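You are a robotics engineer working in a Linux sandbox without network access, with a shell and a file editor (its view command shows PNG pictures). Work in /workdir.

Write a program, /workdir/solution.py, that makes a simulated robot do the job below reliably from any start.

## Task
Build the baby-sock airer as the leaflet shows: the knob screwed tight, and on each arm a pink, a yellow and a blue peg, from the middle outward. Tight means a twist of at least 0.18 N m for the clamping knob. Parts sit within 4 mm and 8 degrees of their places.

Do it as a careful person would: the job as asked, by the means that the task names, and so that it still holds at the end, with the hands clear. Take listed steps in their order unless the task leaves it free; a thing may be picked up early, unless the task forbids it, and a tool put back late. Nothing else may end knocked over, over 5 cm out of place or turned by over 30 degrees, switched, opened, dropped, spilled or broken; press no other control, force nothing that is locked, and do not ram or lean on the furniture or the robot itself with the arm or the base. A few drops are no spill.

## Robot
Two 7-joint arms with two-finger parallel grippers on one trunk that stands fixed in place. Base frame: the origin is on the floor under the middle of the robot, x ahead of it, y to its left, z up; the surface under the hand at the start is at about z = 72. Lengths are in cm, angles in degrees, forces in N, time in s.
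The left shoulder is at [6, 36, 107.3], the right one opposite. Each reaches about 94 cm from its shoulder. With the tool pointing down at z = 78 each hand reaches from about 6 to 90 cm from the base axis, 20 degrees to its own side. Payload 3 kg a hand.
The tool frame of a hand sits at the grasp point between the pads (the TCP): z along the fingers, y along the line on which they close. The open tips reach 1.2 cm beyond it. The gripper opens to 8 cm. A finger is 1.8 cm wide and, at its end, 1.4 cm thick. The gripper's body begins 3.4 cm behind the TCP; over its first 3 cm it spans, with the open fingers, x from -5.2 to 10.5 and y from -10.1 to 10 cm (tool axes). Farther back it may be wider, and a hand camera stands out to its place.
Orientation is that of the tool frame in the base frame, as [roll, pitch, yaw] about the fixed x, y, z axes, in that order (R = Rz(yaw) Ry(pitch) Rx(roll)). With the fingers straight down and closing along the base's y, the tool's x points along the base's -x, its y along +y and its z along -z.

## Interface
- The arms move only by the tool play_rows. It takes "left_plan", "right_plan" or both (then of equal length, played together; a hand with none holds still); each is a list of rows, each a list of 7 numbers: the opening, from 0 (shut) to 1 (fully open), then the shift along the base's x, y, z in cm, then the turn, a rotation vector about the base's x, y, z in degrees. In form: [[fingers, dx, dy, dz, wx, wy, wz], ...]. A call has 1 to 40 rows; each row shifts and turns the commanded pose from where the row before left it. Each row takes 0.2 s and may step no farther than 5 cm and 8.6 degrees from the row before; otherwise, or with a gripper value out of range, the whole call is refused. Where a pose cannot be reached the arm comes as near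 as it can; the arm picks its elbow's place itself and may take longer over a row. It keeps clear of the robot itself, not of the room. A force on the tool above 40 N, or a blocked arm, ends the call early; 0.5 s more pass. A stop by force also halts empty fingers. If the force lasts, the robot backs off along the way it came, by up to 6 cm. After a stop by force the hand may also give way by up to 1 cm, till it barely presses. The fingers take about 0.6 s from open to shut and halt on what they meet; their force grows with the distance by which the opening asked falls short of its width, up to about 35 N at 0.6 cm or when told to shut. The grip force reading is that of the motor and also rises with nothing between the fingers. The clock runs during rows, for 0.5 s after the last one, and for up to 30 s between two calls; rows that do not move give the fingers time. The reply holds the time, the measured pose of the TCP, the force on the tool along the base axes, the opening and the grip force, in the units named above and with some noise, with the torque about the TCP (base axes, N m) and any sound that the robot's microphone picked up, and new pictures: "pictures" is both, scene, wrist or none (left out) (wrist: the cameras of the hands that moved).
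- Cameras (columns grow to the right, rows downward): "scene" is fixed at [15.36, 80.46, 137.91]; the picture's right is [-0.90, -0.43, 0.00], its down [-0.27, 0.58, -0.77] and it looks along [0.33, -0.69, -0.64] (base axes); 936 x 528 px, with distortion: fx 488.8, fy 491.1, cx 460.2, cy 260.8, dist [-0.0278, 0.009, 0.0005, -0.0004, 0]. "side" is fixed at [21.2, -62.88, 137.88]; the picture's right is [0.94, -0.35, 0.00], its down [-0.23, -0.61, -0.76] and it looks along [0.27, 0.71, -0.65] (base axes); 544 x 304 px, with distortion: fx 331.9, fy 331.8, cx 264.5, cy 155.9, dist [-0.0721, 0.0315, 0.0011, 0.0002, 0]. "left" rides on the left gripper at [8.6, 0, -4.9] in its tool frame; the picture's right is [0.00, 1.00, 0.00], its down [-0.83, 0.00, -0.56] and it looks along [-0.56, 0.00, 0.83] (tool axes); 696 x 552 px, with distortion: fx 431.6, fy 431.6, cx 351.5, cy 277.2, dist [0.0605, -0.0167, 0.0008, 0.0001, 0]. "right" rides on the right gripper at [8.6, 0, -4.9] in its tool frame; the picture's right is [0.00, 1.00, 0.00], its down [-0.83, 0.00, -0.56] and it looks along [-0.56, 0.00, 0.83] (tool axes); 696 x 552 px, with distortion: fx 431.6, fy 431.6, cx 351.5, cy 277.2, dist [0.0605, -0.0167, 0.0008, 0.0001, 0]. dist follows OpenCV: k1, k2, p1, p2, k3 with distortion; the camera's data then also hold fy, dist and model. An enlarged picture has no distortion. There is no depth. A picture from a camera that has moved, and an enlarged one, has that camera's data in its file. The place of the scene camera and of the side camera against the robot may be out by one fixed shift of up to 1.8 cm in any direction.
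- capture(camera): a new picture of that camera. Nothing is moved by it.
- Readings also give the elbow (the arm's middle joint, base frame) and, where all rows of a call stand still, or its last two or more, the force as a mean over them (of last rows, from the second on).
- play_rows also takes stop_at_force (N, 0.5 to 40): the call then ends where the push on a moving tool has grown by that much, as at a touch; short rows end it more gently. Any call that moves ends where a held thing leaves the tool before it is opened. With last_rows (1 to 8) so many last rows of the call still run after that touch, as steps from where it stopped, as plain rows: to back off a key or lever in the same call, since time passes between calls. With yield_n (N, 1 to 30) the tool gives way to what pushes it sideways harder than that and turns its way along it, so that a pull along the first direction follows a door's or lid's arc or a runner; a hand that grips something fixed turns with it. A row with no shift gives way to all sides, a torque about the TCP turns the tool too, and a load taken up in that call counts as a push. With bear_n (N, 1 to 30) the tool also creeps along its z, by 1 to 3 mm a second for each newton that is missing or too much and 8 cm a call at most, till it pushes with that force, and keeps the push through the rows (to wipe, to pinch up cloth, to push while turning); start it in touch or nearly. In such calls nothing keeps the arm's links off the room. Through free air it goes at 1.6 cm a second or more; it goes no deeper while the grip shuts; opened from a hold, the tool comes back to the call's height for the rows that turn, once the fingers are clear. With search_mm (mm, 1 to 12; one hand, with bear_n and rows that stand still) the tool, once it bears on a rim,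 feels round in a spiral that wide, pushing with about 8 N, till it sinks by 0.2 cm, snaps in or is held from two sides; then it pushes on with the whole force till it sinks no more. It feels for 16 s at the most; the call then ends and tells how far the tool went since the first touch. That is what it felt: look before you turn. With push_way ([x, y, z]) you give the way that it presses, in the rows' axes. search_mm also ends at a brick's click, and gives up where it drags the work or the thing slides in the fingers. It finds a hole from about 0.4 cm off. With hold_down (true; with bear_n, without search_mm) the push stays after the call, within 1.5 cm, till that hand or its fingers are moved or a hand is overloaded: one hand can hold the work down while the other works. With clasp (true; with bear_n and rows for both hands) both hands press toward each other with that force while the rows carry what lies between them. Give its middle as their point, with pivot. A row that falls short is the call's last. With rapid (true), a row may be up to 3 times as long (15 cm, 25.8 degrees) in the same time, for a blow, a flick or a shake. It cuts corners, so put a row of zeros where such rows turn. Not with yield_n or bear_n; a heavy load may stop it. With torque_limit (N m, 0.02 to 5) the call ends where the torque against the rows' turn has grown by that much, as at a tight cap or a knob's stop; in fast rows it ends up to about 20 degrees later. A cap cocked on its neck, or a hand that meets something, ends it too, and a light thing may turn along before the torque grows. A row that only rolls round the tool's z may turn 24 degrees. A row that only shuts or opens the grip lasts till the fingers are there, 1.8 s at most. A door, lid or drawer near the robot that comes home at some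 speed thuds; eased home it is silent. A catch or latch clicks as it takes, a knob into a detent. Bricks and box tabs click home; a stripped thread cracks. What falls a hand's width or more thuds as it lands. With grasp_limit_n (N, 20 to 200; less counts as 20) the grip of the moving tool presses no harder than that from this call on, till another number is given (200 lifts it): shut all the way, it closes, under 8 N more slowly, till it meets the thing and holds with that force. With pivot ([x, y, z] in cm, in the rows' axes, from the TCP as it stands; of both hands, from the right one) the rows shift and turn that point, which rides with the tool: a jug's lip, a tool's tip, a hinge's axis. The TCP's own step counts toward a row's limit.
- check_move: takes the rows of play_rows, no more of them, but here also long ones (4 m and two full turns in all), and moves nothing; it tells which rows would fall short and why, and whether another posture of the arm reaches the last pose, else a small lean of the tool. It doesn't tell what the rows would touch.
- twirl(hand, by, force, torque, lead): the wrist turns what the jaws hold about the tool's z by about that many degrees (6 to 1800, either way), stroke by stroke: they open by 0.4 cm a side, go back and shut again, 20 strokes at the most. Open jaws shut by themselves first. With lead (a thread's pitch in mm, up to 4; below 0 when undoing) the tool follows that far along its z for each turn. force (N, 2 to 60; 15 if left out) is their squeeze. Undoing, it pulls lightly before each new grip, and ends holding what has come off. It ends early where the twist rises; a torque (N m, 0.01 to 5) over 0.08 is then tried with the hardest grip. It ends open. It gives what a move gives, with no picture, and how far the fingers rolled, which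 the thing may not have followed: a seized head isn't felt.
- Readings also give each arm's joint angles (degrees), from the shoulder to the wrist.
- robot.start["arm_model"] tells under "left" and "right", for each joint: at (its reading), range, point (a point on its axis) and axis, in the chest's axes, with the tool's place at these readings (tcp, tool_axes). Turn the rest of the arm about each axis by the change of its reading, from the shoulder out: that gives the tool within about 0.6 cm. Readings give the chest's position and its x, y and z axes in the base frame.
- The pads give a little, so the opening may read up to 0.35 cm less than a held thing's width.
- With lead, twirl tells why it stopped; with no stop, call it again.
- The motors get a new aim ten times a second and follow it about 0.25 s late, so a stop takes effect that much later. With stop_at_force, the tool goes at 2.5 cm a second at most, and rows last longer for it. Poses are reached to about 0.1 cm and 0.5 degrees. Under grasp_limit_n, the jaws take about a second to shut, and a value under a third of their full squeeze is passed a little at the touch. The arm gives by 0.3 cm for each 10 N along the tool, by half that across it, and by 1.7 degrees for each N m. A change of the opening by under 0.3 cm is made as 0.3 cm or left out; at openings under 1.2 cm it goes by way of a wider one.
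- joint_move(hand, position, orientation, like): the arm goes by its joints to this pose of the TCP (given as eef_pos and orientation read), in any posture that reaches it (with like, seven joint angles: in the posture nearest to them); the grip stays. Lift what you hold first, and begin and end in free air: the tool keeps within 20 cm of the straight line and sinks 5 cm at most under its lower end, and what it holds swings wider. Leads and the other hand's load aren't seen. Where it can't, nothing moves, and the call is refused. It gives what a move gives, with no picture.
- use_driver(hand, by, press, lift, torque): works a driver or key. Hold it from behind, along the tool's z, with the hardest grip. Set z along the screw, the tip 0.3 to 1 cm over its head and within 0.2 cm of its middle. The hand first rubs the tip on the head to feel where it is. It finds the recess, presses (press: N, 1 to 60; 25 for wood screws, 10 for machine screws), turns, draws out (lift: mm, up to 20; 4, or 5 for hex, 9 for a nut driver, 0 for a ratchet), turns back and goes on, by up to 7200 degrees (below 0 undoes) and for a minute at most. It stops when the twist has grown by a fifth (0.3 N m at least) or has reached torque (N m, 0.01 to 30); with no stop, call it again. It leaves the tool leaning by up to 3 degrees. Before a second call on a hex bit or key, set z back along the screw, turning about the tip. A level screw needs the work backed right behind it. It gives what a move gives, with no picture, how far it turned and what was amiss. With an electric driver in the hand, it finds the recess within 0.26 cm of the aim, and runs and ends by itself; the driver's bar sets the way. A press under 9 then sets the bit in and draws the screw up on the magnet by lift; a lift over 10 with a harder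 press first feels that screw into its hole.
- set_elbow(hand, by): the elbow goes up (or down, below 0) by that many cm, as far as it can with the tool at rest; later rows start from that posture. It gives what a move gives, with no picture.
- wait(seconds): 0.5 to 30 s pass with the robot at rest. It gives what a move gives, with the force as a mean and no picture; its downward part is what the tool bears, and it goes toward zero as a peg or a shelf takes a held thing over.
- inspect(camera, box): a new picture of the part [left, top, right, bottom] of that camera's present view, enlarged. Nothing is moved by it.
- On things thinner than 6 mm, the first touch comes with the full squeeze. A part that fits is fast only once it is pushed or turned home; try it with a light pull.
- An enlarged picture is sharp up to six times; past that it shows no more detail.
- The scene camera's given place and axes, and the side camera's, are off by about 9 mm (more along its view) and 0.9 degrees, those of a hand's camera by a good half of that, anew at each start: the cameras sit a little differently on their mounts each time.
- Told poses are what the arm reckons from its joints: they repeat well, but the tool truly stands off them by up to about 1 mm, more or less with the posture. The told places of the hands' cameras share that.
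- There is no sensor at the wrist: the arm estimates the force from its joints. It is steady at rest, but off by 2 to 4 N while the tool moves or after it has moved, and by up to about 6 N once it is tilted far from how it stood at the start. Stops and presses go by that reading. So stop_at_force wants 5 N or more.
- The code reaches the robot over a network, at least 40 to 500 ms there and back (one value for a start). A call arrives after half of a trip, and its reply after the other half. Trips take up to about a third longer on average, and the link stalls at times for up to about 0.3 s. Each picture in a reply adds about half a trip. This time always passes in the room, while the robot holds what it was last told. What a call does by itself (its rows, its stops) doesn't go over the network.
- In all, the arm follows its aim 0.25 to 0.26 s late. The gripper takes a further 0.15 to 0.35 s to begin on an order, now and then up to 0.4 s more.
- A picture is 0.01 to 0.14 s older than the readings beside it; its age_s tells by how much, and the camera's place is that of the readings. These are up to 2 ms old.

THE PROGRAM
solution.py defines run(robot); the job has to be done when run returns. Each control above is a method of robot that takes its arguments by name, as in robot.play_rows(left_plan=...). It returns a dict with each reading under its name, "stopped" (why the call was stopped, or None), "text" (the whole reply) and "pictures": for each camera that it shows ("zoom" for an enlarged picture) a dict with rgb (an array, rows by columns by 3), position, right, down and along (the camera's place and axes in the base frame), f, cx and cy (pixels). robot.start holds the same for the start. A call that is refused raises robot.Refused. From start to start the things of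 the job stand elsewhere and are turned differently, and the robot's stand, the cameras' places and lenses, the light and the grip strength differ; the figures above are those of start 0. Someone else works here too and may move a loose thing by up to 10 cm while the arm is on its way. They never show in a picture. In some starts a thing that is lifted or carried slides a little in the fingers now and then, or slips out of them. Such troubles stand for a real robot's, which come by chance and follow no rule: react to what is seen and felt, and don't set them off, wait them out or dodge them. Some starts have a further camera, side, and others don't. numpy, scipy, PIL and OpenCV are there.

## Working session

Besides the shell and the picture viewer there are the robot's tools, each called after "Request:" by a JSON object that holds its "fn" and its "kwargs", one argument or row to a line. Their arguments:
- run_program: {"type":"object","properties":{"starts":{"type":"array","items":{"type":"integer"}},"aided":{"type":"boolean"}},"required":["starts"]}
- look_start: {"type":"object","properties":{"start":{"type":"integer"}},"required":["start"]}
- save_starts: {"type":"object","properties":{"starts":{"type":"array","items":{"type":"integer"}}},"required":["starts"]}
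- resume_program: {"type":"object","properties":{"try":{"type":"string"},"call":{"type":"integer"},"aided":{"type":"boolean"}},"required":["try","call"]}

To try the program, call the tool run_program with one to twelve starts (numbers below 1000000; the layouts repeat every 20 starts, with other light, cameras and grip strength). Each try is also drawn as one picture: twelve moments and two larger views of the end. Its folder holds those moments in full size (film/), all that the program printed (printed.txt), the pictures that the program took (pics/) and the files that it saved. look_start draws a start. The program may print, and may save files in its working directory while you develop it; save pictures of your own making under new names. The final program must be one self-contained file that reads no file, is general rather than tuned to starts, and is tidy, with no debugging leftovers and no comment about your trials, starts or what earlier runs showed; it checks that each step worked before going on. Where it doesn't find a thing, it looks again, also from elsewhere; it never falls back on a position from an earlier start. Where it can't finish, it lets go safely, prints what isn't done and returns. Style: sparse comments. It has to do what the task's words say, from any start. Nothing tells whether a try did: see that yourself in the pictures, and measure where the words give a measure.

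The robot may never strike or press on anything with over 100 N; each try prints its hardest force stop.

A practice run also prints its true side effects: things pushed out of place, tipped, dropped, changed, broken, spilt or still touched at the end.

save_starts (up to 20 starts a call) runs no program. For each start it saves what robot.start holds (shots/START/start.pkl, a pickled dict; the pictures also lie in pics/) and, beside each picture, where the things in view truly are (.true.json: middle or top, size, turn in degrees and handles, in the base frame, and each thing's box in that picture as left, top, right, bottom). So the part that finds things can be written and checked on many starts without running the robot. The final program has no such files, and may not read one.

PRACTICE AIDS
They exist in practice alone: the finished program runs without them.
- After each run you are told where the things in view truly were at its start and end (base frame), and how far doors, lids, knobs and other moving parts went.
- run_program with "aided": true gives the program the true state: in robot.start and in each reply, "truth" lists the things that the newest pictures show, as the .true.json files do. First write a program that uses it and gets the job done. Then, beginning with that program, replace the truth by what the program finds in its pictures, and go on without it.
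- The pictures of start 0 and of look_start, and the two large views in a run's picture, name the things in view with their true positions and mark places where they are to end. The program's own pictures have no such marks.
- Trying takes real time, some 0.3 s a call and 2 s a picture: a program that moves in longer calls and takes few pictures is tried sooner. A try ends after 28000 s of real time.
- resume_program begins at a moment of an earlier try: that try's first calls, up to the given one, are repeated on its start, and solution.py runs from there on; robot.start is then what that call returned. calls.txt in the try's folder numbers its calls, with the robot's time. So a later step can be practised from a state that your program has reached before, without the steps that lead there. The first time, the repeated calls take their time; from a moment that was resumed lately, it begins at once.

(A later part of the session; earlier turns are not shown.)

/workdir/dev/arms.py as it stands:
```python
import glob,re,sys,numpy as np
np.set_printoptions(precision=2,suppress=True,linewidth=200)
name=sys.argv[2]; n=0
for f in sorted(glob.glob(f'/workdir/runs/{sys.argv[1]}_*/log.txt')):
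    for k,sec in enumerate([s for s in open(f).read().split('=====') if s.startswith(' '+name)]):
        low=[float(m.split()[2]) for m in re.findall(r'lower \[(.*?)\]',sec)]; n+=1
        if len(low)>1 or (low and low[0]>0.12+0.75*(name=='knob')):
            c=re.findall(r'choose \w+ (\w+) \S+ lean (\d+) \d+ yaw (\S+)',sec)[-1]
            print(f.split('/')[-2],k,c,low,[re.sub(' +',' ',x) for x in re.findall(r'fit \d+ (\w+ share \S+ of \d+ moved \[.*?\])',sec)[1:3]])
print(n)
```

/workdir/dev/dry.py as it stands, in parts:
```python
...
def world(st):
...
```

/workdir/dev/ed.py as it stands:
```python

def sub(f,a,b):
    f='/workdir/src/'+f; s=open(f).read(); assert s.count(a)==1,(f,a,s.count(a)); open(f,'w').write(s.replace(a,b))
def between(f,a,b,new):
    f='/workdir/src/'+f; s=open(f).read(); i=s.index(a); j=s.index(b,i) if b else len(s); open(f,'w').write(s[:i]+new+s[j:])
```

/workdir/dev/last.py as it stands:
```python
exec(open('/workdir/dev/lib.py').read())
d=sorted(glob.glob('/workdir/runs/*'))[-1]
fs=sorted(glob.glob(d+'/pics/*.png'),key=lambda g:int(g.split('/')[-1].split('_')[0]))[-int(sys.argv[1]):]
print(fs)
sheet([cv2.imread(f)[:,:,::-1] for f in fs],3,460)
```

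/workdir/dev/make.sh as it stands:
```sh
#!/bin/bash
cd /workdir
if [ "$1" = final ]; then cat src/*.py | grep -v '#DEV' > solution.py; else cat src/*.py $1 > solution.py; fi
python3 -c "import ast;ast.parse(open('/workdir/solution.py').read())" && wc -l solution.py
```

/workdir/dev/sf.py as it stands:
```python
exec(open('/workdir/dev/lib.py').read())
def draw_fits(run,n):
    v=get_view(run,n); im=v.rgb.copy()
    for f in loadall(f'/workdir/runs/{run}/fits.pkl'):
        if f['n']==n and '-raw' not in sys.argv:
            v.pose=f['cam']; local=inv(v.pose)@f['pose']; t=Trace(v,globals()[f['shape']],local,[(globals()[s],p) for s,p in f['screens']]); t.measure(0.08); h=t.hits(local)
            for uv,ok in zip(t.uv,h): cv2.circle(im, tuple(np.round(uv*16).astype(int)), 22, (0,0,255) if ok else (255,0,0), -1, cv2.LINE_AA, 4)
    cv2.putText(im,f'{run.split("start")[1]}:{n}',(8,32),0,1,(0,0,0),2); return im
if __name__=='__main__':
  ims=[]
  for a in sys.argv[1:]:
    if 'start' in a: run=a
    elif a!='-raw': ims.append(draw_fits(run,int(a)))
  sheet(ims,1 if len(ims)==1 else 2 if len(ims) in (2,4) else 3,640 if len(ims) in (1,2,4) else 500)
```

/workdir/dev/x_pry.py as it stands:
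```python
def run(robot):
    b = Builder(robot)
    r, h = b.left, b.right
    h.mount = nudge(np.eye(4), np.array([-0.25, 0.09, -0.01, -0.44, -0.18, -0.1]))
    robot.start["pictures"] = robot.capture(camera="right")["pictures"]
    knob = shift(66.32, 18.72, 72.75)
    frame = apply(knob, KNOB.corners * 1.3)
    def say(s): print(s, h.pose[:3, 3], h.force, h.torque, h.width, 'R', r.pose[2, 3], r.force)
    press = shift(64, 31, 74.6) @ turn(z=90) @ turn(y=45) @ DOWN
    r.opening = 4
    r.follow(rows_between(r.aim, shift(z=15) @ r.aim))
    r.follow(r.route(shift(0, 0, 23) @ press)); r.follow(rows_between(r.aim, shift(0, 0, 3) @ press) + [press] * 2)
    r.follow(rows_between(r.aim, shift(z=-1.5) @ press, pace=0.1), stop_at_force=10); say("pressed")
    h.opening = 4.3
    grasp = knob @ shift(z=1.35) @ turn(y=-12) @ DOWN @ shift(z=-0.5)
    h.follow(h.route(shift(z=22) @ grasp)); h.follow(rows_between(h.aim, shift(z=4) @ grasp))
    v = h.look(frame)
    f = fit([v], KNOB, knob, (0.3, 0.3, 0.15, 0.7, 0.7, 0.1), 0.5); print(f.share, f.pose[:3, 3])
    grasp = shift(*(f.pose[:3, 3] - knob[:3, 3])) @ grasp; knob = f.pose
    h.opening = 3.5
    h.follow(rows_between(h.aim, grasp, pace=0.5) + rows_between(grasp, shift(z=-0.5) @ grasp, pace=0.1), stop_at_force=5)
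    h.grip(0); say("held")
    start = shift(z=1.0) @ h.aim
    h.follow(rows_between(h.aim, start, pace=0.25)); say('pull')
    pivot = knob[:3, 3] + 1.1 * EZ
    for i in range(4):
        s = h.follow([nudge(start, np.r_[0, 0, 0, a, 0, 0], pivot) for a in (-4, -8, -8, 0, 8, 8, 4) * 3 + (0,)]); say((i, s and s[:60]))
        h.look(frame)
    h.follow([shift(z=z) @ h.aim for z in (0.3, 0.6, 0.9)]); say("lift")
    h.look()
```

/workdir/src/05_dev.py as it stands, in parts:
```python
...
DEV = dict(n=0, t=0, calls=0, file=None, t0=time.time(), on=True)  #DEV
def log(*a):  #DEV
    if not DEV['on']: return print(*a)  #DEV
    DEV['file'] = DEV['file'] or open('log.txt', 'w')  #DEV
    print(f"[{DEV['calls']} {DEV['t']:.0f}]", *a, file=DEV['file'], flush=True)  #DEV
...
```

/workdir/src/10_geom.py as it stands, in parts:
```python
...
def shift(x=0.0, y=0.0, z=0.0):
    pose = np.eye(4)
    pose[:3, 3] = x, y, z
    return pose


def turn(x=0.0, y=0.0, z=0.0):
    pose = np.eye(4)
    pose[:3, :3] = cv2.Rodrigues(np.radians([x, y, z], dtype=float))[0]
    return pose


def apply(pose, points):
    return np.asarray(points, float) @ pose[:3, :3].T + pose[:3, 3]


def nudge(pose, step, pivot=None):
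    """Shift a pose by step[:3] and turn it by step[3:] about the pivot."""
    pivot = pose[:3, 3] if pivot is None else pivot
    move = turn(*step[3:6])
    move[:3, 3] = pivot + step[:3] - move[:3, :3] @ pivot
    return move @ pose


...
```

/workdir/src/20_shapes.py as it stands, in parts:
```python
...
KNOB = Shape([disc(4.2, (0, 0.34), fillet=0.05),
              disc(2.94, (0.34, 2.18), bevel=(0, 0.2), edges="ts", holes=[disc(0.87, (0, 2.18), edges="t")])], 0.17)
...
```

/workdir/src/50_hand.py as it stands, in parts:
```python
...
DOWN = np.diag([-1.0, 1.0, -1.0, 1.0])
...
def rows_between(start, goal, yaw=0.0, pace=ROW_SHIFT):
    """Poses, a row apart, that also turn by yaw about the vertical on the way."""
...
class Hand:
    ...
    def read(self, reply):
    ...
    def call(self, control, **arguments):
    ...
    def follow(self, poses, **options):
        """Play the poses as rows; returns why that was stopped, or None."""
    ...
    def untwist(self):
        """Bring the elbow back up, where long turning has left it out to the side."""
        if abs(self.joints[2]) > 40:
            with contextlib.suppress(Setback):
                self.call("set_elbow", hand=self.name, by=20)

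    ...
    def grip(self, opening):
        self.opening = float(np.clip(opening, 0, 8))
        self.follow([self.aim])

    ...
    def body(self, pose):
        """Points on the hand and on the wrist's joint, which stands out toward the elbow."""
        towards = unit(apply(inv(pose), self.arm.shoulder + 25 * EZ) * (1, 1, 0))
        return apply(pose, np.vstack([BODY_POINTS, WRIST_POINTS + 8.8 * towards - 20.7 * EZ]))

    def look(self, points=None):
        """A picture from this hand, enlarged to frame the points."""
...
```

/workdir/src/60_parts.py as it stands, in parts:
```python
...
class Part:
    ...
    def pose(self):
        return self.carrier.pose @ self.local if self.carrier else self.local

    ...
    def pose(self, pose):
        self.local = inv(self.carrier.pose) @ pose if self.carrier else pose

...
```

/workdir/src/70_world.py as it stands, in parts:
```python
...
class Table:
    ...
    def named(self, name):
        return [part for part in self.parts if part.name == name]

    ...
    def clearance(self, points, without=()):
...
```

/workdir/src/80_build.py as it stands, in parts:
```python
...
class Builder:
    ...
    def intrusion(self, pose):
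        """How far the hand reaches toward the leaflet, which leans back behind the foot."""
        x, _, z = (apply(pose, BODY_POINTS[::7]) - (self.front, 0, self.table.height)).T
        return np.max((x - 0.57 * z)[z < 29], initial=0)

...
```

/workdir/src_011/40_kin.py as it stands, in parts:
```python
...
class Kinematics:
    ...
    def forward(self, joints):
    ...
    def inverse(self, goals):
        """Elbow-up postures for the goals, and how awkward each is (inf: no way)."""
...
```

View /tmp/m.png

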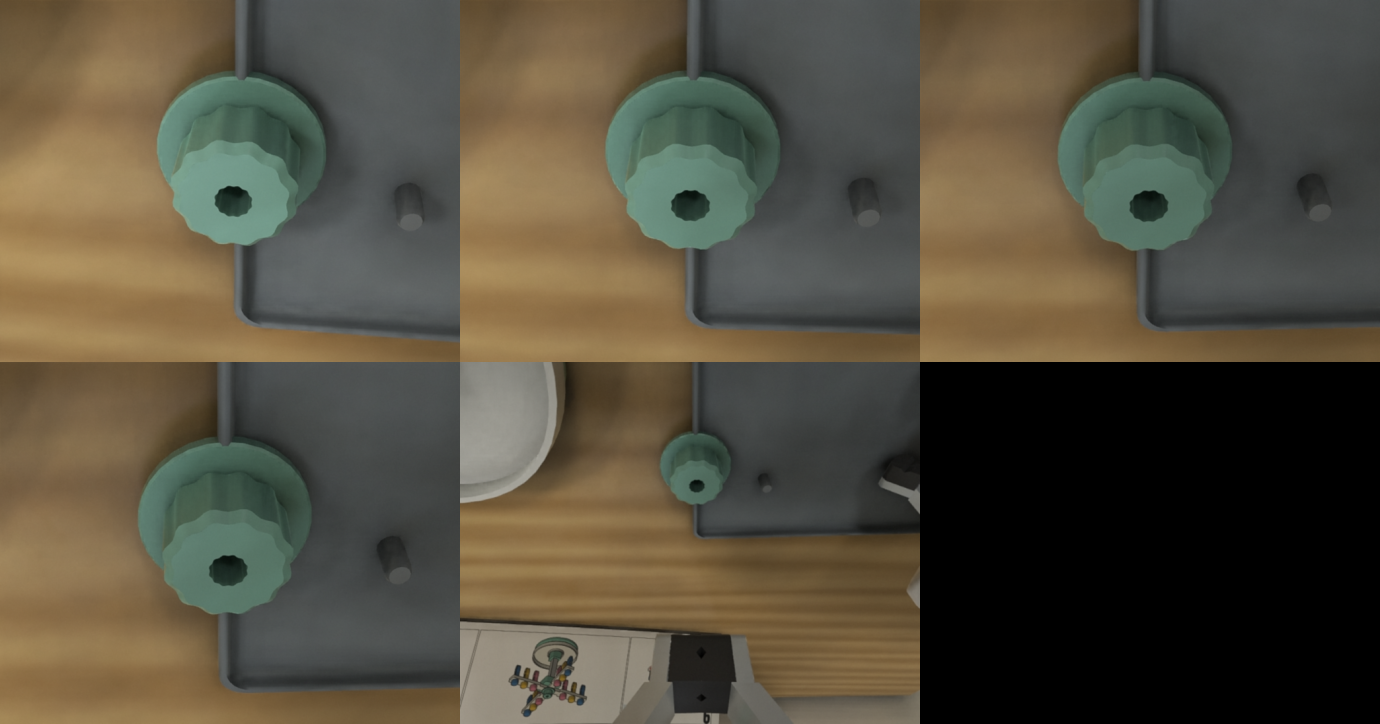

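```bash
cd /workdir && cat > /tmp/p.py <<'E'
exec(open('/workdir/dev/dry.py').read().split("if __name__")[0])
from scipy.spatial import cKDTree
b=world(4); t=b.table
foot=t.named('foot')[0]; t.named('dish')[0].pose=foot.pose@shift(z=1.6)
k=t.named('knob')[0]; k.pose=shift(66.32,18.72,72.7)
p=k.pose@shift(z=1.35)@turn(y=-12)@DOWN@shift(z=-.55)
T=cKDTree(np.vstack([b.right.body(nudge(p,np.r_[0,0,0,a,0,0])) for a in (-8,0,8)]+[b.right.body(shift(z=z)@p) for z in (3,6,9,12)]))
print('used',T.query(b.left.body(shift(64, 31, 74) @ turn(z=90) @ turn(y=45) @ DOWN))[0].min())
for y in (30,33,35,37):
  R=[]
  for x in (60,64,68):
   for yaw in range(-180,180,30):
    for lean in (-30,-20,-10,0,15,30,45):
     q=shift(x,y,74.0)@turn(z=yaw)@turn(y=lean)@DOWN
     c=b.left.arm.inverse(q)[1][0]
     if np.isfinite(c) and t.clearance(b.left.body(q))>1 and not b.intrusion(q): R.append((round(float(T.query(b.left.body(q))[0].min()),1),x,y,yaw,lean,round(float(c),1)))
  print(sorted(R)[::-1][:4])
E
python3 /tmp/p.py
```

```text
used 0.116099672702865
[(0.3, 60, 30, 60, 45, 0.0), (0.2, 68, 30, 120, 15, 0.4), (0.2, 68, 30, 0, 30, 0.0), (0.2, 68, 30, 0, -10, 0.0)]
[(0.6, 60, 33, 60, 45, 0.0), (0.5, 60, 33, -30, -20, 0.2), (0.4, 68, 33, 120, 45, 0.0), (0.4, 68, 33, 120, 30, 0.0)]
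[(1.6, 64, 35, -90, -20, 0.0), (1.6, 60, 35, -90, -20, 0.0), (1.4, 60, 35, -30, -20, 0.1), (0.8, 68, 35, 120, 45, 0.0)]
[(3.5, 64, 37, -90, -20, 0.0), (3.5, 60, 37, -90, -20, 0.0), (3.3, 60, 37, -60, -20, 0.0), (2.9, 64, 37, -60, -20, 0.0)]
```

```bash
cd /workdir && python3 - <<'E'
s=open('dev/x_pry.py').read()
s=s.replace("shift(64, 31, 74.6) @ turn(z=90) @ turn(y=45)","shift(64, 39.5, 74.4) @ turn(z=-90) @ turn(y=-20)")
s=s.replace("(-4, -8, -8, 0, 8, 8, 4) * 3","(-4, -8, -8, 0, 8, 16, 16, 8, 2) * 3").replace("start = shift(z=1.0) @ h.aim","start = shift(z=1.3) @ h.aim")
open('dev/x_pry.py','w').write(s)
E
dev/make.sh dev/x_pry.py
```

```text
1922 solution.py
```

Request:
{"fn": "resume_program", "kwargs": {
  "try": "012_start44",
  "call": 22
}}

```text
start 44: the program crashed; ended at 102 s after 14 calls; force stops 0; side effects: airer tray a is still touched; airer knob is still touched; picture: runs/023_start44/film.png
truly, at the start (base frame, cm): weighted airer foot middle [59.2, 5.7, 74.3], turned -177.0 degrees; drip dish middle [63.0, 35.0, 73.4], turned -90.0 degrees; square mast middle [49.1, 23.0, 80.8], turned -90.0 degrees; square hub middle [49.5, 30.5, 73.6], turned 53.0 degrees; airer arm middle [62.2, -22.6, 74.4], turned 1.0 degrees; pink hanging peg middle [45.1, -29.8, 76.4], turned -89.0 degrees; yellow hanging peg middle [50.6, -25.7, 76.4], turned -89.0 degrees; blue hanging peg middle [45.0, -21.8, 76.4], turned -89.0 degrees; airer arm middle [62.2, -28.6, 74.4], turned 1.0 degrees; pink hanging peg middle [45.2, -41.8, 76.4], turned -89.0 degrees; yellow hanging peg middle [50.7, -37.7, 76.4], turned -89.0 degrees; blue hanging peg middle [45.1, -33.8, 76.4], turned -89.0 degrees; airer arm middle [62.3, -34.6, 74.4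], turned 1.0 degrees; pink hanging peg middle [50.7, -29.7, 76.4], turned -89.0 degrees; yellow hanging peg middle [45.0, -25.8, 76.4], turned -89.0 degrees; blue hanging peg middle [50.6, -21.7, 76.4], turned -89.0 degrees
truly, at the end (base frame, cm): weighted airer foot middle [59.2, 5.7, 74.3], turned -177.0 degrees; drip dish middle [59.3, 5.8, 74.5], turned -131.0 degrees; square mast middle [49.1, 23.6, 80.8], turned -89.0 degrees; square hub middle [49.7, 30.6, 73.6], turned 54.0 degrees; airer arm middle [62.2, -22.6, 74.4], turned 1.0 degrees; pink hanging peg middle [45.1, -29.8, 76.4], turned -89.0 degrees; yellow hanging peg middle [50.6, -25.7, 76.4], turned -89.0 degrees; blue hanging peg middle [45.0, -21.8, 76.4], turned -89.0 degrees; airer arm middle [62.2, -28.6, 74.4], turned 1.0 degrees; pink hanging peg middle [45.2, -41.8, 76.4], turned -89.0 degrees; yellow hanging peg middle [50.7, -37.7, 76.4], turned -89.0 degrees; blue hanging peg middle [45.1, -33.8, 76.4], turned -89.0 degrees; airer arm middle [62.3, -34.6, 74.4], turned 1.0 degrees; pink hanging peg middle [50.7, -29.7, 76.4], turned -89.0 degrees; yellow hanging peg middle [45.0, -25.8, 76.4], turned -89.0 degrees; blue hanging peg middle [50.6, -21.7, 76.4], turned -89.0 degrees
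pressed [ 40.   -49.93 107.96] [-0.9  0.4  0.9] [-0.04 -0.14 -0.06] 6.97 R 73.98 [-0.6  0.   0.9]
0.8457446808510638 [66.25 18.86 72.79]
held [66.21 18.83 74.53] [ 1.2 -1.8  1.1] [-0.04  0.1   0.52] 2.94 R 73.98 [-0.7  0.   0.5]
pull [66.11 18.83 75.66] [ 2.5  1.6 -5.6] [ 0.05  0.09 -0.21] 2.94 R 74.17 [-3.4 -0.5  6.4]
(0, 'stopped in row 18 (right hand): the held thing left the tool') [66.11 18.62 76.36] [1.2 0.4 0.3] [ 0.   -0.08  0.  ] 0.0 R 73.98 [0.2 0.4 0.3]
Traceback (most recent call last):
  File "solution.py", line 727, in call
    reply = getattr(self.robot, control)(**arguments)
Refused: row 1 steps farther than a row can; nothing moved

The above exception was the direct cause of the following exception:

Traceback (most recent call last):
  File "solution.py", line 1919, in run
    s = h.follow([nudge(start, np.r_[0, 0, 0, a, 0, 0], pivot) for a in (-4, -8, -8, 0, 8, 16, 16, 8, 2) * 3 + (0,)]); say((i, s and s[:60]))
  File "solution.py", line 751, in follow
    stopped = self.call("play_rows", **self.plan(poses[first:first + 40]), **options)["stopped"]
              ~~~~~~~~~^^^^^^^^^^^^^^^^^^^^^^^^^^^^^^^^^^^^^^^^^^^^^^^^^^^^^^^^^^^^^^
  File "solution.py", line 730, in call
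    raise Setback(f"the robot refused a move ({refusal})") from refusal
<run_path>.Setback: the robot refused a move (row 1 steps farther than a row can; nothing moved)
```

```bash
cd /workdir && python3 dev/last.py 5 >/dev/null; grep "reach" runs/023*/log.txt | cut -c1-250
```

```text
(no output)
```

View /tmp/m.png

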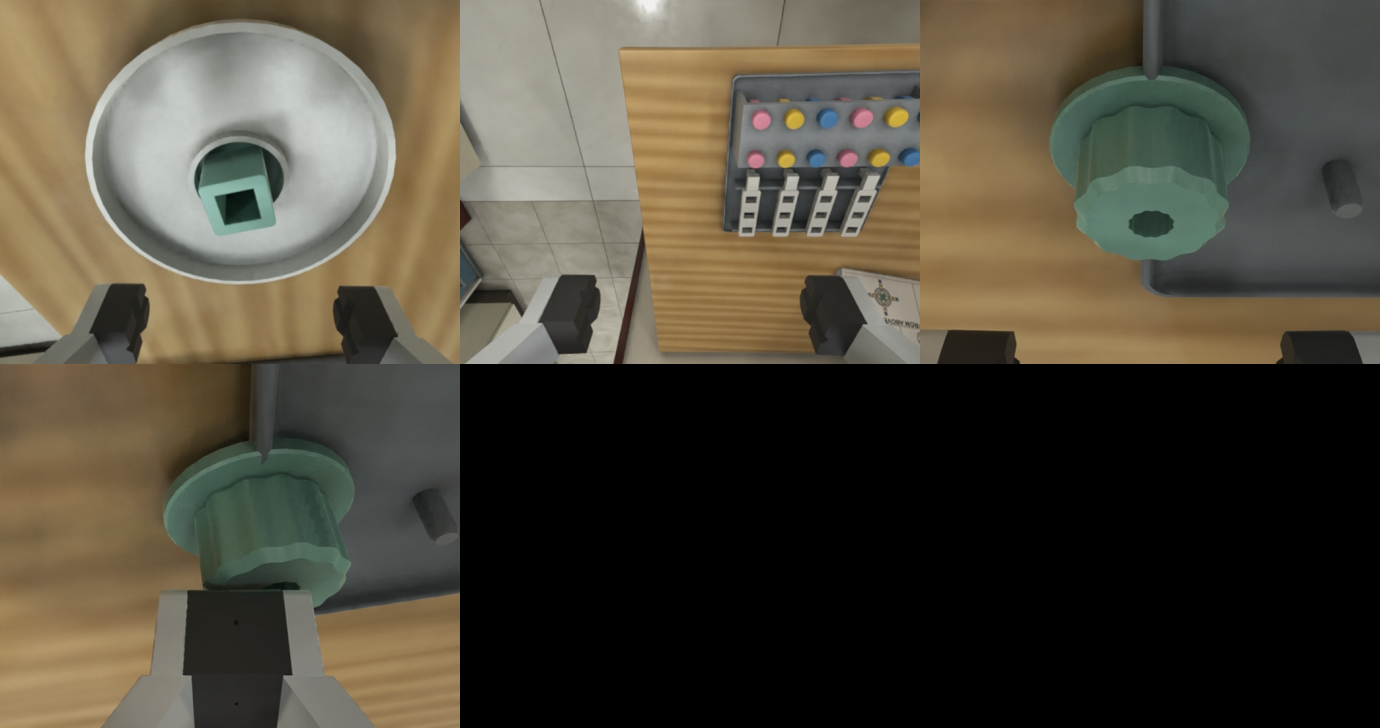

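```bash
cd /workdir && cp dev/x_pry.py dev/x_two.py && cat > dev/x_pry.py <<'E'

def run(robot):
    b = Builder(robot)
    h = b.left
    h.mount = nudge(np.eye(4), np.array([-0.23, -0.13, 0.03, -0.04, -0.53, -0.31]))
    robot.start["pictures"] = robot.capture(camera="left")["pictures"]
    knob = shift(66.32, 18.75, 72.75)
    frame = apply(knob, KNOB.corners * 1.3)
    def say(s): print(s, h.pose[:3, 3], h.force, h.torque, h.width)
    grasp = knob @ shift(z=1.7) @ DOWN
    h.opening = 3.6
    h.follow(rows_between(h.aim, shift(z=14) @ grasp) + rows_between(shift(z=14) @ grasp, shift(z=4) @ grasp))
    h.follow(rows_between(h.aim, grasp, pace=0.5), stop_at_force=8)
    h.grip(0)
    h.follow(rows_between(h.aim, shift(z=1.0) @ h.aim, pace=0.25)); say('pull')
    h.look(frame)
    for i in range(5):
        h.call('wait', seconds=30); say(i); h.look(frame)
E
dev/make.sh dev/x_pry.py
```

```text
1909 solution.py
```

Request:
{"fn": "resume_program", "kwargs": {
  "try": "012_start44",
  "call": 22
}}

```text
start 44: the program ran to its end; ended at 239 s after 16 calls; force stops 0; side effects: airer knob is still touched; picture: runs/024_start44/film.png
truly, at the start (base frame, cm): weighted airer foot middle [59.2, 5.7, 74.3], turned -177.0 degrees; drip dish middle [63.0, 35.0, 73.4], turned -90.0 degrees; square mast middle [49.1, 23.0, 80.8], turned -90.0 degrees; square hub middle [49.5, 30.5, 73.6], turned 53.0 degrees; airer arm middle [62.2, -22.6, 74.4], turned 1.0 degrees; pink hanging peg middle [45.1, -29.8, 76.4], turned -89.0 degrees; yellow hanging peg middle [50.6, -25.7, 76.4], turned -89.0 degrees; blue hanging peg middle [45.0, -21.8, 76.4], turned -89.0 degrees; airer arm middle [62.2, -28.6, 74.4], turned 1.0 degrees; pink hanging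 peg middle [45.2, -41.8, 76.4], turned -89.0 degrees; yellow hanging peg middle [50.7, -37.7, 76.4], turned -89.0 degrees; blue hanging peg middle [45.1, -33.8, 76.4], turned -89.0 degrees; airer arm middle [62.3, -34.6, 74.4], turned 1.0 degrees; pink hanging peg middle [50.7, -29.7, 76.4], turned -89.0 degrees; yellow hanging peg middle [45.0, -25.8, 76.4], turned -89.0 degrees; blue hanging peg middle [50.6, -21.7, 76.4], turned -89.0 degrees
truly, at the end (base frame, cm): weighted airer foot middle [59.2, 5.7, 74.3], turned -177.0 degrees; drip dish middle [59.3, 5.8, 74.5], turned -131.0 degrees; square mast middle [48.8, 23.0, 81.0], turned -90.0 degrees; square hub middle [49.4, 30.5, 73.8], turned 53.0 degrees; airer arm middle [62.2, -22.6, 74.4], turned 1.0 degrees; pink hanging peg middle [45.1, -29.8, 76.4], turned -89.0 degrees; yellow hanging peg middle [50.6, -25.7, 76.4], turned -89.0 degrees; blue hanging peg middle [45.0, -21.8, 76.4], turned -89.0 degrees; airer arm middle [62.2, -28.6, 74.4], turned 1.0 degrees; pink hanging peg middle [45.2, -41.8, 76.4], turned -89.0 degrees; yellow hanging peg middle [50.7, -37.7, 76.4], turned -89.0 degrees; blue hanging peg middle [45.1, -33.8, 76.4], turned -89.0 degrees; airer arm middle [62.3, -34.6, 74.4], turned 1.0 degrees; pink hanging peg middle [50.7, -29.7, 76.4], turned -89.0 degrees; yellow hanging peg middle [45.0, -25.8, 76.4], turned -89.0 degrees; blue hanging peg middle [50.6, -21.7, 76.4], turned -89.0 degrees
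pull [66.27 18.73 75.46] [-0.3  0.7 -4.5] [-0.24  0.    0.13] 2.94
0 [66.27 18.71 75.46] [-0.1  0.3 -4.1] [-0.11  0.06  0.08] 2.91
1 [66.27 18.71 75.47] [ 0.1  0.3 -3.9] [-0.14  0.09  0.04] 2.91
2 [66.27 18.71 75.47] [ 0.2  0.4 -4.1] [-0.17  0.08  0.05] 2.91
3 [66.27 18.71 75.46] [ 0.4  0.3 -4.1] [-0.19  0.1   0.07] 2.91
4 [66.27 18.71 75.46] [ 0.1  0.5 -4.2] [-0.17  0.09  0.06] 2.91
```

```bash
cd /workdir && python3 dev/last.py 6 >/dev/null
```

```text
(no output)
```

View /tmp/m.png

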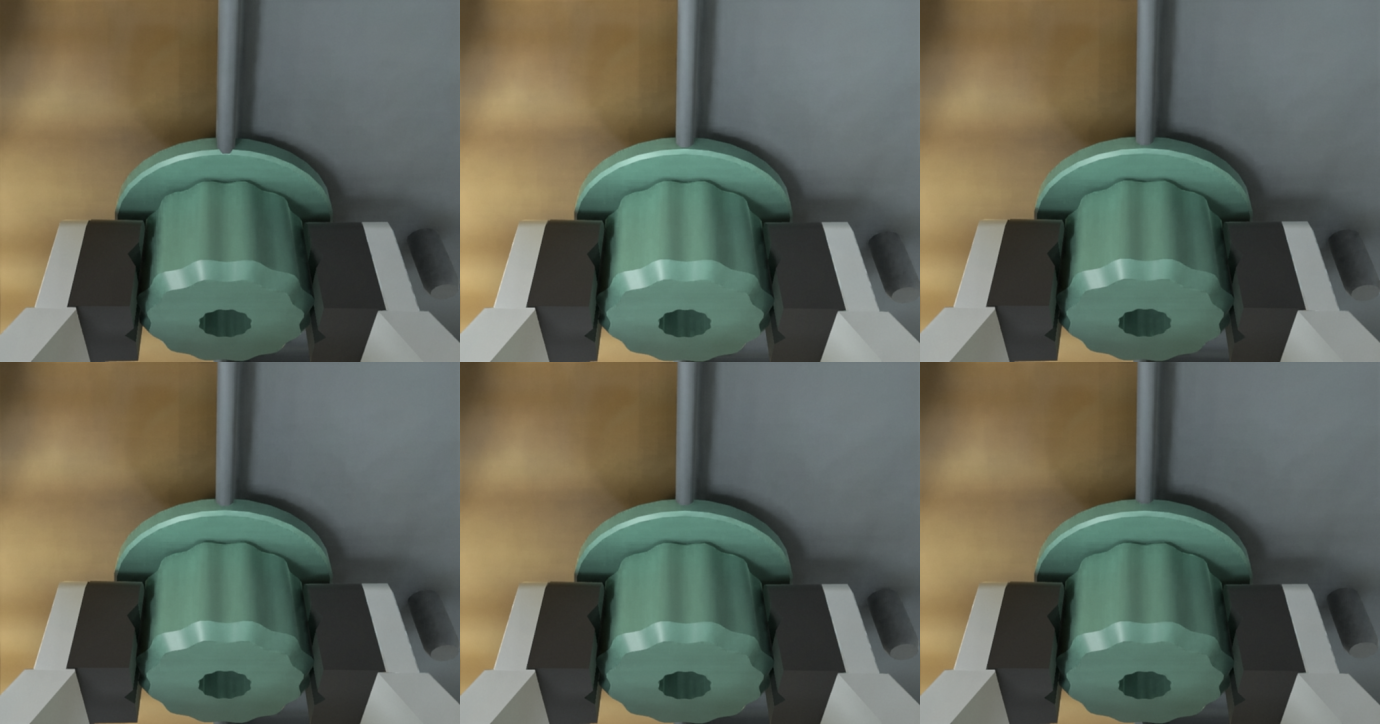

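```bash
cd /workdir && tail -3 runs/024_start44/calls.txt; cat > dev/x_wait.py <<'E'

def run(robot):
    b = Builder(robot)
    h = b.left
    h.opening = 0
    robot.start["pictures"] = robot.capture(camera="left")["pictures"]
    frame = apply(shift(66.32, 18.75, 72.75), KNOB.corners * 1.3)
    for i in range(6):
        r = h.call('wait', seconds=30); print(i, h.force, h.torque, h.width, r.get('heard'), round(time.time() - DEV['t0'])); h.look(frame)
E
dev/make.sh dev/x_wait.py
```

```text
36 208.1 s inspect
37 238.8 s wait
38 238.8 s inspect
1900 solution.py
```

Request:
{"fn": "resume_program", "kwargs": {
  "try": "024_start44",
  "call": 38
}}

```text
start 44: the program ran to its end; ended at 423 s after 13 calls; force stops 0; side effects: airer knob is still touched; picture: runs/025_start44/film.png
truly, at the start (base frame, cm): weighted airer foot middle [59.2, 5.7, 74.3], turned -177.0 degrees; drip dish middle [63.0, 35.0, 73.4], turned -90.0 degrees; square mast middle [49.1, 23.0, 80.8], turned -90.0 degrees; square hub middle [49.5, 30.5, 73.6], turned 53.0 degrees; airer arm middle [62.2, -22.6, 74.4], turned 1.0 degrees; pink hanging peg middle [45.1, -29.8, 76.4], turned -89.0 degrees; yellow hanging peg middle [50.6, -25.7, 76.4], turned -89.0 degrees; blue hanging peg middle [45.0, -21.8, 76.4], turned -89.0 degrees; airer arm middle [62.2, -28.6, 74.4], turned 1.0 degrees; pink hanging peg middle [45.2, -41.8, 76.4], turned -89.0 degrees; yellow hanging peg middle [50.7, -37.7, 76.4], turned -89.0 degrees; blue hanging peg middle [45.1, -33.8, 76.4], turned -89.0 degrees; airer arm middle [62.3, -34.6, 74.4], turned 1.0 degrees; pink hanging peg middle [50.7, -29.7, 76.4], turned -89.0 degrees; yellow hanging peg middle [45.0, -25.8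, 76.4], turned -89.0 degrees; blue hanging peg middle [50.6, -21.7, 76.4], turned -89.0 degrees
truly, at the end (base frame, cm): weighted airer foot middle [59.2, 5.7, 74.3], turned -177.0 degrees; drip dish middle [59.3, 5.8, 74.5], turned -131.0 degrees; square mast middle [49.0, 23.2, 80.8], turned -90.0 degrees; square hub middle [49.4, 30.7, 73.6], turned 53.0 degrees; airer arm middle [62.2, -22.6, 74.4], turned 1.0 degrees; pink hanging peg middle [45.1, -29.8, 76.4], turned -89.0 degrees; yellow hanging peg middle [50.6, -25.7, 76.4], turned -89.0 degrees; blue hanging peg middle [45.0, -21.8, 76.4], turned -89.0 degrees; airer arm middle [62.2, -28.6, 74.4], turned 1.0 degrees; pink hanging peg middle [45.2, -41.8, 76.4], turned -89.0 degrees; yellow hanging peg middle [50.7, -37.7, 76.4], turned -89.0 degrees; blue hanging peg middle [45.1, -33.8, 76.4], turned -89.0 degrees; airer arm middle [62.3, -34.6, 74.4], turned 1.0 degrees; pink hanging peg middle [50.7, -29.7, 76.4], turned -89.0 degrees; yellow hanging peg middle [45.0, -25.8, 76.4], turned -89.0 degrees; blue hanging peg middle [50.6, -21.7, 76.4], turned -89.0 degrees
0 [ 0.2  0.5 -4.2] [-0.15  0.11  0.06] 2.91 None 465
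1 [ 0.6 -0.3 -3.9] [-0.23  0.16  0.24] 2.91 None 518
2 [ 0.2  0.4 -1.2] [-0.17  0.05  0.09] 2.94 None 564
3 [ 0.3  0.4 -1.1] [-0.17  0.07  0.08] 2.94 None 603
4 [ 0.3  0.3 -1. ] [-0.16  0.06  0.07] 2.91 None 642
5 [ 0.2  0.4 -1. ] [-0.18  0.06  0.07] 2.91 None 684
```

```bash
cd /workdir; python3 dev/last.py 6 >/dev/null
```

```text
(no output)
```

View /tmp/m.png

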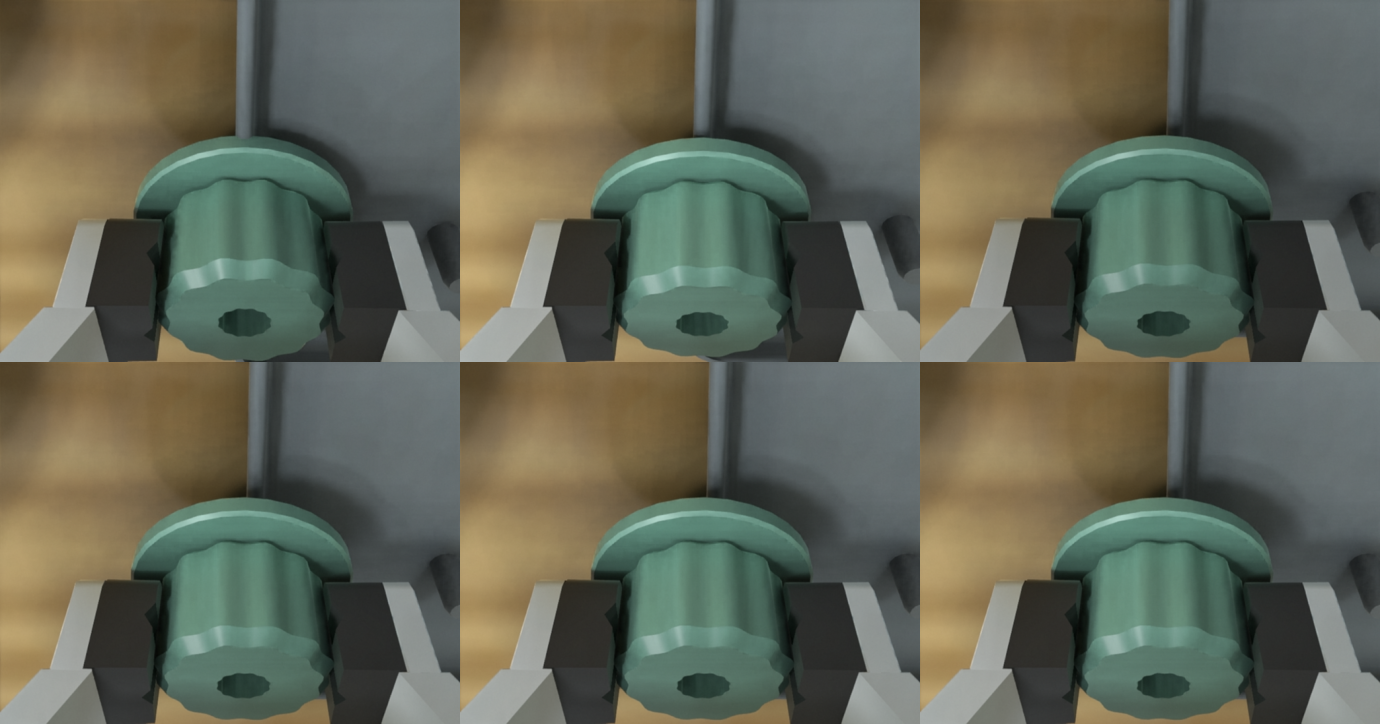

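```bash
cd /workdir && python3 dev/arms.py '01[012]' arm | cut -c1-330; awk '/===== arm/{n++} n==4' runs/012_start32/log.txt | sed -n 1,24p | cut -c1-190
```

```text
011_start10 3 ('right', '0', '0') [0.54, 0.26, 0.1] ['arm share 0.95 of 227 moved [ 0.08 0.08 0. 0.03 -0.1 0.15]', 'hub share 0.91 of 108 moved [-0.15 0.13 -0.11 -0.42 -0.66 0.07]']
011_start3 3 ('right', '12', '-180') [0.16] ['arm share 0.95 of 189 moved [-0.1 0.03 0.02 -0.27 0.06 -0.02]', 'hub share 0.53 of 102 moved [ 0.29 -0.2 0.15 -0.98 0.17 -2.6 ]']
012_start32 2 ('right', '12', '180') [1.72, -0.11] ['arm share 0.93 of 179 moved [ 0.03 0. 0.02 -0.33 -0.19 0.09]', 'hub share 0.91 of 124 moved [ 0.07 0.18 0.14 -1.24 -0.28 -0.21]']
012_start32 3 ('right', '0', '0') [1.13, 0.23] ['arm share 0.96 of 199 moved [-0.04 0.01 -0.35 -0.8 -0.07 0.2 ]', 'hub share 0.96 of 89 moved [-0.39 -0.02 -0.09 0.07 -2.36 0.14]']
012_start44 3 ('right', '0', '0') [1.96, 0.14] ['arm share 0.92 of 220 moved [-0.01 0.08 0.05 0.1 0.2 -0.04]', 'hub share 0.98 of 98 moved [ 0.14 0.03 -0.09 0.59 1.12 0.47]']
87
[88 172] ===== arm
[88 172] choose arm right 2.26 lean 0 0 yaw 0 site [ 5.35 -0.    1.05] spare 1.3 short 0
[89 176]     . play_ r 11 [ 53.94 -22.02  79.97] F [ 0.4 -0.4  0.7] w 4.05 q [   4   23   10  136  -12   22 -163]  
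[90 176]   fit 90 arm share 0.99 of 328 moved [ 0.09 -0.02 -0.01  0.07 -0.1   0.03] at [ 54.25 -21.98  74.44]
[91 178]     . play_ r 10 [ 54.07 -22.    75.98] F [-0.2  0.3  1.9] w 4.05 q [   6   29    8  134  -14   18 -161]  
[91 178]   grasp miss [-0.07 -0.02  0.01  0.4  -0.22  0.  ]
[92 180]     . play_ r 1 [ 54.02 -22.01  75.96] F [0.2 0.7 2. ] w 2.73 q [   6   29    8  134  -14   17 -161]  
[93 181]     . play_ r 3 [ 54.01 -22.05  78.3 ] F [ 2.2 -0.4 -1. ] w 2.73 q [   4   25   10  136  -13   20 -162]  
[94 185]     . play_ r 14 [58.35 11.84 92.65] F [-0.2 -0.7 -0.2] w 2.73 q [ 33  39  13  83  -8  62 -70]  
[95 185]   fit 95 arm share 0.96 of 199 moved [-0.04  0.01 -0.35 -0.8  -0.07  0.2 ] at [58.35 11.68 90.78]
[95 185]   fit 95 hub share 0.96 of 89 moved [-0.39 -0.02 -0.09  0.07 -2.36  0.14] at [51.83 13.56 86.83]
[96 187]     . play_ r 3 [55.04  6.95 92.16] F [-0.1  0.5  0.2] w 2.73 q [ 30  28  12 102  -9  51 -68]  
[96 187]   line up [ 0.13 -0.02  2.56]
[97 188]     . play_ r 1 [55.12  7.09 91.98] F [0.5 0.4 0.2] w 2.73 q [ 30  28  13 102  -9  50 -69]  
[97 188]   line up [0.01 0.05 2.41]
[98 190]     . play_ r 11 [55.04  6.99 90.69] F [-0.5  0.  -0.7] w 2.73 q [ 30  29  13 103  -9  49 -68] stopped in row 8 (right hand): the force on the tool changed by as much as  
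[98 190]   lower [0.02 0.   1.13] [-0.5  0.  -0.7]
[99 192]     . play_ r 5 [55.11  7.   89.78] F [ 0.5 -1.8  5.5] w 2.73 q [ 30  30  13 103 -10  48 -69]  
[99 192]   lower [-0.    0.01  0.23] [ 0.5 -1.8  5.5]
[100 193]     . play_ r 1 [55.1   7.   89.77] F [ 0.  -0.3  0.3] w 3.74 q [ 30  30  13 103 -10  48 -69]  
[101 195]     . play_ r 4 [55.06  6.97 93.46] F [ 0.3 -0.8 -1.8] w 3.74 q [ 30  27  13 102  -9  52 -69]  
[102 195]   fit 102 arm share 0.24 of 327 moved [ 0.08 -0.08  0.1  -1.09 -1.89  0.62] at [55.25  6.68 87.8 ]
[102 195]   seated [ 0.1  -0.03 -0.08  1.24 -1.81  0.57] 0.24
[102 195] SETBACK the arm is not in its place
```

```bash
cd /workdir && python3 dev/sf.py 012_start32 95 102
```

```text
(no output)
```

View /tmp/m.png

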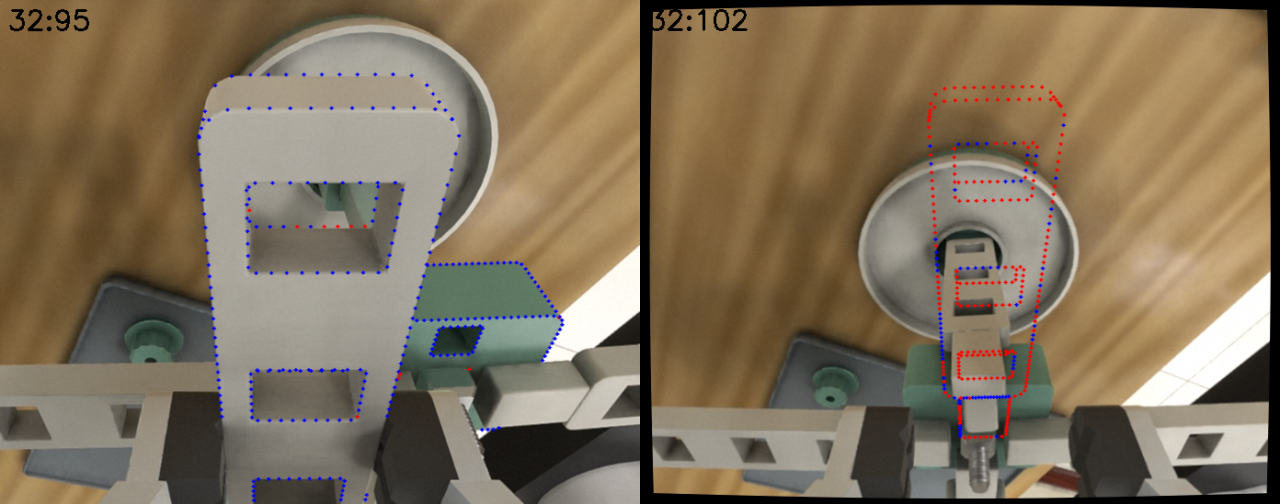

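```bash
cd /workdir && grep -n -B9 -A9 "passed its limit" runs/012_start37/log.txt | cut -c1-175; python3 - <<'E'
import glob,re,numpy as np
for f in sorted(glob.glob('/workdir/runs/01[12]_*/log.txt')):
    q=np.array([list(map(int,m.split())) for m in re.findall(r' q \[(.*?)\]',open(f).read())])
    print(f.split('/')[-2],q[:,3].max(),(q[:,3]>163).sum(),abs(q[:,2]).max(),end=' | ')
E
```

```text
455-[243 714]     . play_ r 1 [52.46 14.8  90.37] F [ 0.4 -3.6 -0.3] w 3.06 q [ 13  44  43  92 -34  58   2]  
456-[244 716]     . play_ r 4 [52.45 14.8  94.34] F [ 2.  -3.3 -0.7] w 3.06 q [ 12  41  45  91 -32  61   0]  
457-[245 716]   fit 245 arm share 0.99 of 156 moved [ 0.07 -0.07 -0.02  0.04  0.02 -0.79] at [52.   13.53 87.4 ]
458-[245 716]   fit 245 yellow peg share 1.00 of 54 moved [-0.02 -0.   -0.01 -0.74  0.19  0.04] at [52.6  14.84 86.63]
459-[245 716]   seated [ 0.01  0.03 -0.01 -0.14  0.75  0.04] 1.0
460-[245 716] ===== yellow peg
461-[245 716] choose yellow peg right 1.77 lean 12 12 yaw -180 site [0.17 0.   1.5 ] spare 1.3 short 0
462-[246 720]     . play_ r 15 [ 36.72 -28.33  84.11] F [ 0.1 -2.6 -1.8] w 3.56 q [-38 -10  58 169  -8  21 -64]  
463-[247 720]   fit 247 yellow peg share 1.00 of 42 moved [ 0.19  0.03  0.01 -0.    0.    0.  ] at [ 36.97 -28.47  76.44]
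464:[248 724]     . play_ r 10 [ 36.95 -28.29  80.11] F [ 1.2 -2.6 -2.2] w 3.56 q [-54  13  61 162 -62  26 -25] stopped in row 10 (right hand): the force on the tool passed it
465-[248 724]   grasp miss [ 0.01 -0.01  0.08  0.1   0.   -0.35]
466-[249 726]     . play_ r 1 [ 36.93 -28.3   80.09] F [-0.3 -4.8 -1.9] w 2.05 q [-54  13  61 162 -62  26 -25]  
467-[250 728]     . play_ r 7 [ 36.92 -28.27  87.61] F [ 0.  -2.  -3.1] w 2.05 q [-25 -20  50 169   7  29 -76]  
468-[251 731]     . play_ r 10 [45.11 -1.33 96.85] F [-2.  -3.1 -1.7] w 2.05 q [-20  20  66 121 -25  65  -6]  
469-[252 731]   fit 252 yellow peg share 0.93 of 165 moved [ 0.02  0.06  0.04  0.24  0.24 -0.29] at [45.14 -1.43 93.24]
470-[252 731]   fit 252 arm share 0.89 of 174 moved [-0.16  0.1   0.03 -0.18 -0.19 -1.02] at [45.49 -0.04 87.42]
471-[253 733]     . play_ r 1 [44.73 -1.31 96.67] F [ 0.1 -2.3 -0.9] w 2.05 q [-20  20  66 122 -24  64  -5]  
472-[253 733]   line up [-0.03  0.14  6.4 ]
473-[254 734]     . play_ r 1 [44.94 -1.27 96.5 ] F [ 0.8 -3.1 -2.2] w 2.05 q [-19  20  65 121 -25  65  -4]  
011_start1 170 19 35 | 011_start10 170 38 52 | 011_start11 170 14 60 | 011_start13 167 17 69 | 011_start14 170 22 58 | 011_start19 170 28 47 | 011_start3 168 33 44 | 011_start5 174 10 65 | 011_start6 161 0 18 | 011_start7 149 0 17 | 011_start8 170 40 60 | 011_start9 170 40 138 | 012_start21 170 22 43 | 012_start25 170 16 59 | 012_start26 163 0 54 | 012_start27 169 13 43 | 012_start30 170 40 86 | 012_start32 170 5 50 | 012_start35 164 2 46 | 012_start36 166 8 47 | 012_start37 169 16 139 | 012_start42 170 45 56 | 012_start44 149 0 28 | 012_start59 170 34 49 | 
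```

```bash
cd /workdir && grep -h -B1 "set_e" runs/012_*/log.txt | grep -v '^--' | cut -c1-170 | head -24; for s in 37 30; do grep -o "play_ r .* q \[[^]]*\]" runs/012_start$s/log.txt | sed 's/.*q \[//' | awk 'NR%6==0{printf "%s/%s ", $2,$3}'; echo; done
```

```text
[121 378]     . play_ l 4 [52.24 -0.64 97.07] F [ 0.3 -0.5  0. ] w 4.25 q [  -5   19   46  116  -18   51 -142]  
[122 379]     . set_e l 0 [52.27 -0.68 97.01] F [1.9 0.  0.3] w 4.25 q [  10   15   30  117  -10   50 -147]  {'left hand out of reach, approached as far as the arm can': 
[129 402]     . play_ l 4 [48.37  2.89 96.91] F [-2.3  0.7  0.6] w 4.25 q [ -11    9   50  128   -9   47 -173]  
[130 403]     . set_e l 0 [48.37  2.89 96.88] F [-2.   1.   0.4] w 4.25 q [ -11    9   50  128   -9   47 -173]  {'left hand out of reach, approached as far as the arm can
[136 473]     . play_ l 4 [48.66  6.82 96.86] F [-0.5  0.9  0.5] w 4.36 q [ -22    4   56  132   -5   45 -166]  
[137 474]     . set_e l 0 [48.65  6.83 96.88] F [-0.5  1.6  0.5] w 4.36 q [ -22    4   56  132   -5   46 -166]  {'left hand out of reach, approached as far as the arm can
[118 416]     . play_ l 4 [45.51 -2.96 97.02] F [ 1.6  0.3 -1.1] w 4.24 q [   0   12   46  124  -11   48 -136]  
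[119 417]     . set_e l 0 [45.51 -2.95 97.  ] F [ 1.5  0.3 -0.7] w 4.24 q [   0   12   46  124  -12   48 -136]  {'left hand out of reach, approached as far as the arm can
[117 372]     . play_ l 4 [41.14 -2.86 96.96] F [ 1.6  0.  -0.8] w 4.22 q [   0    5   49  130   -5   46 -146]  
[118 373]     . set_e l 0 [41.14 -2.84 96.92] F [ 1.6 -0.2 -1. ] w 4.22 q [   0    6   48  130   -5   46 -146]  {'left hand out of reach, approached as far as the arm can
-33/2 41/31 41/32 19/43 20/42 17/34 23/31 22/29 28/27 10/38 12/36 46/36 7/39 20/50 22/48 29/44 35/40 40/48 44/43 20/66 27/58 14/105 -3/107 -25/116 -31/122 21/38 46/53 -10/134 -46/139 57/128 
34/18 24/5 20/8 28/2 18/26 4/6 9/6 18/22 7/-3 18/16 4/10 33/21 34/20 -14/-7 20/21 12/22 19/22 14/13 20/13 -14/9 31/21 31/20 9/24 16/23 -4/16 19/27 7/4 22/15 -11/16 37/21 37/21 4/27 11/26 
```

```bash
cd /workdir && python3 - <<'E'
exec(open('dev/ed.py').read())
between('50_hand.py','    def untwist(self):','    def crossing','''    def untwist(self):
        """Take up the plain elbow-up posture again, with the tool where it is."""
        (like,), (cost,) = self.arm.inverse(self.aim)
        if np.isfinite(cost) and np.abs(like - self.joints).max() > 30:
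            angles = Rotation.from_matrix(self.aim[:3, :3]).as_euler("xyz", degrees=True)
            with contextlib.suppress(Setback):
                self.call("joint_move", hand=self.name, position=self.aim[:3, 3].tolist(),
                          orientation=angles.tolist(), like=like.tolist())

''')
E
cat > dev/x_tw.py <<'E'

def run(robot):
    b = Builder(robot)
    h = b.right
    for q in ([12, 31, 55, 101, -32, 61, 0], [-25, -20, 60, 140, 7, 59, -76], [-70, 25, 120, 120, -20, 59, -30]):
        p = h.arm.forward(np.array([q], float))[0][0]
        try:
            r = robot.joint_move(hand='right', position=p[:3, 3].tolist(), orientation=Rotation.from_matrix(p[:3, :3]).as_euler("xyz", degrees=True).tolist(), like=q)
        except robot.Refused as e:
            print('refused', e, p[:3, 3]); continue
        h.read(r); h.aim = h.pose; print(r['t'], h.pose[:3, 3], h.joints)
        like = h.arm.inverse(h.aim)[0][0]
        print('  swing', np.abs(h.arm.forward(np.linspace(h.joints, like, 9))[0][:, :3, 3] - h.pose[:3, 3]).max(0))
        h.untwist(); print('  ', DEV['t'], h.pose[:3, 3], h.joints, h.force)
        h.follow([shift(z=z) @ h.aim for z in (1, 2, 2)]); print('  ', h.pose[:3, 3], h.joints, h.force)
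E
dev/make.sh dev/x_tw.py
```

```text
1909 solution.py
```

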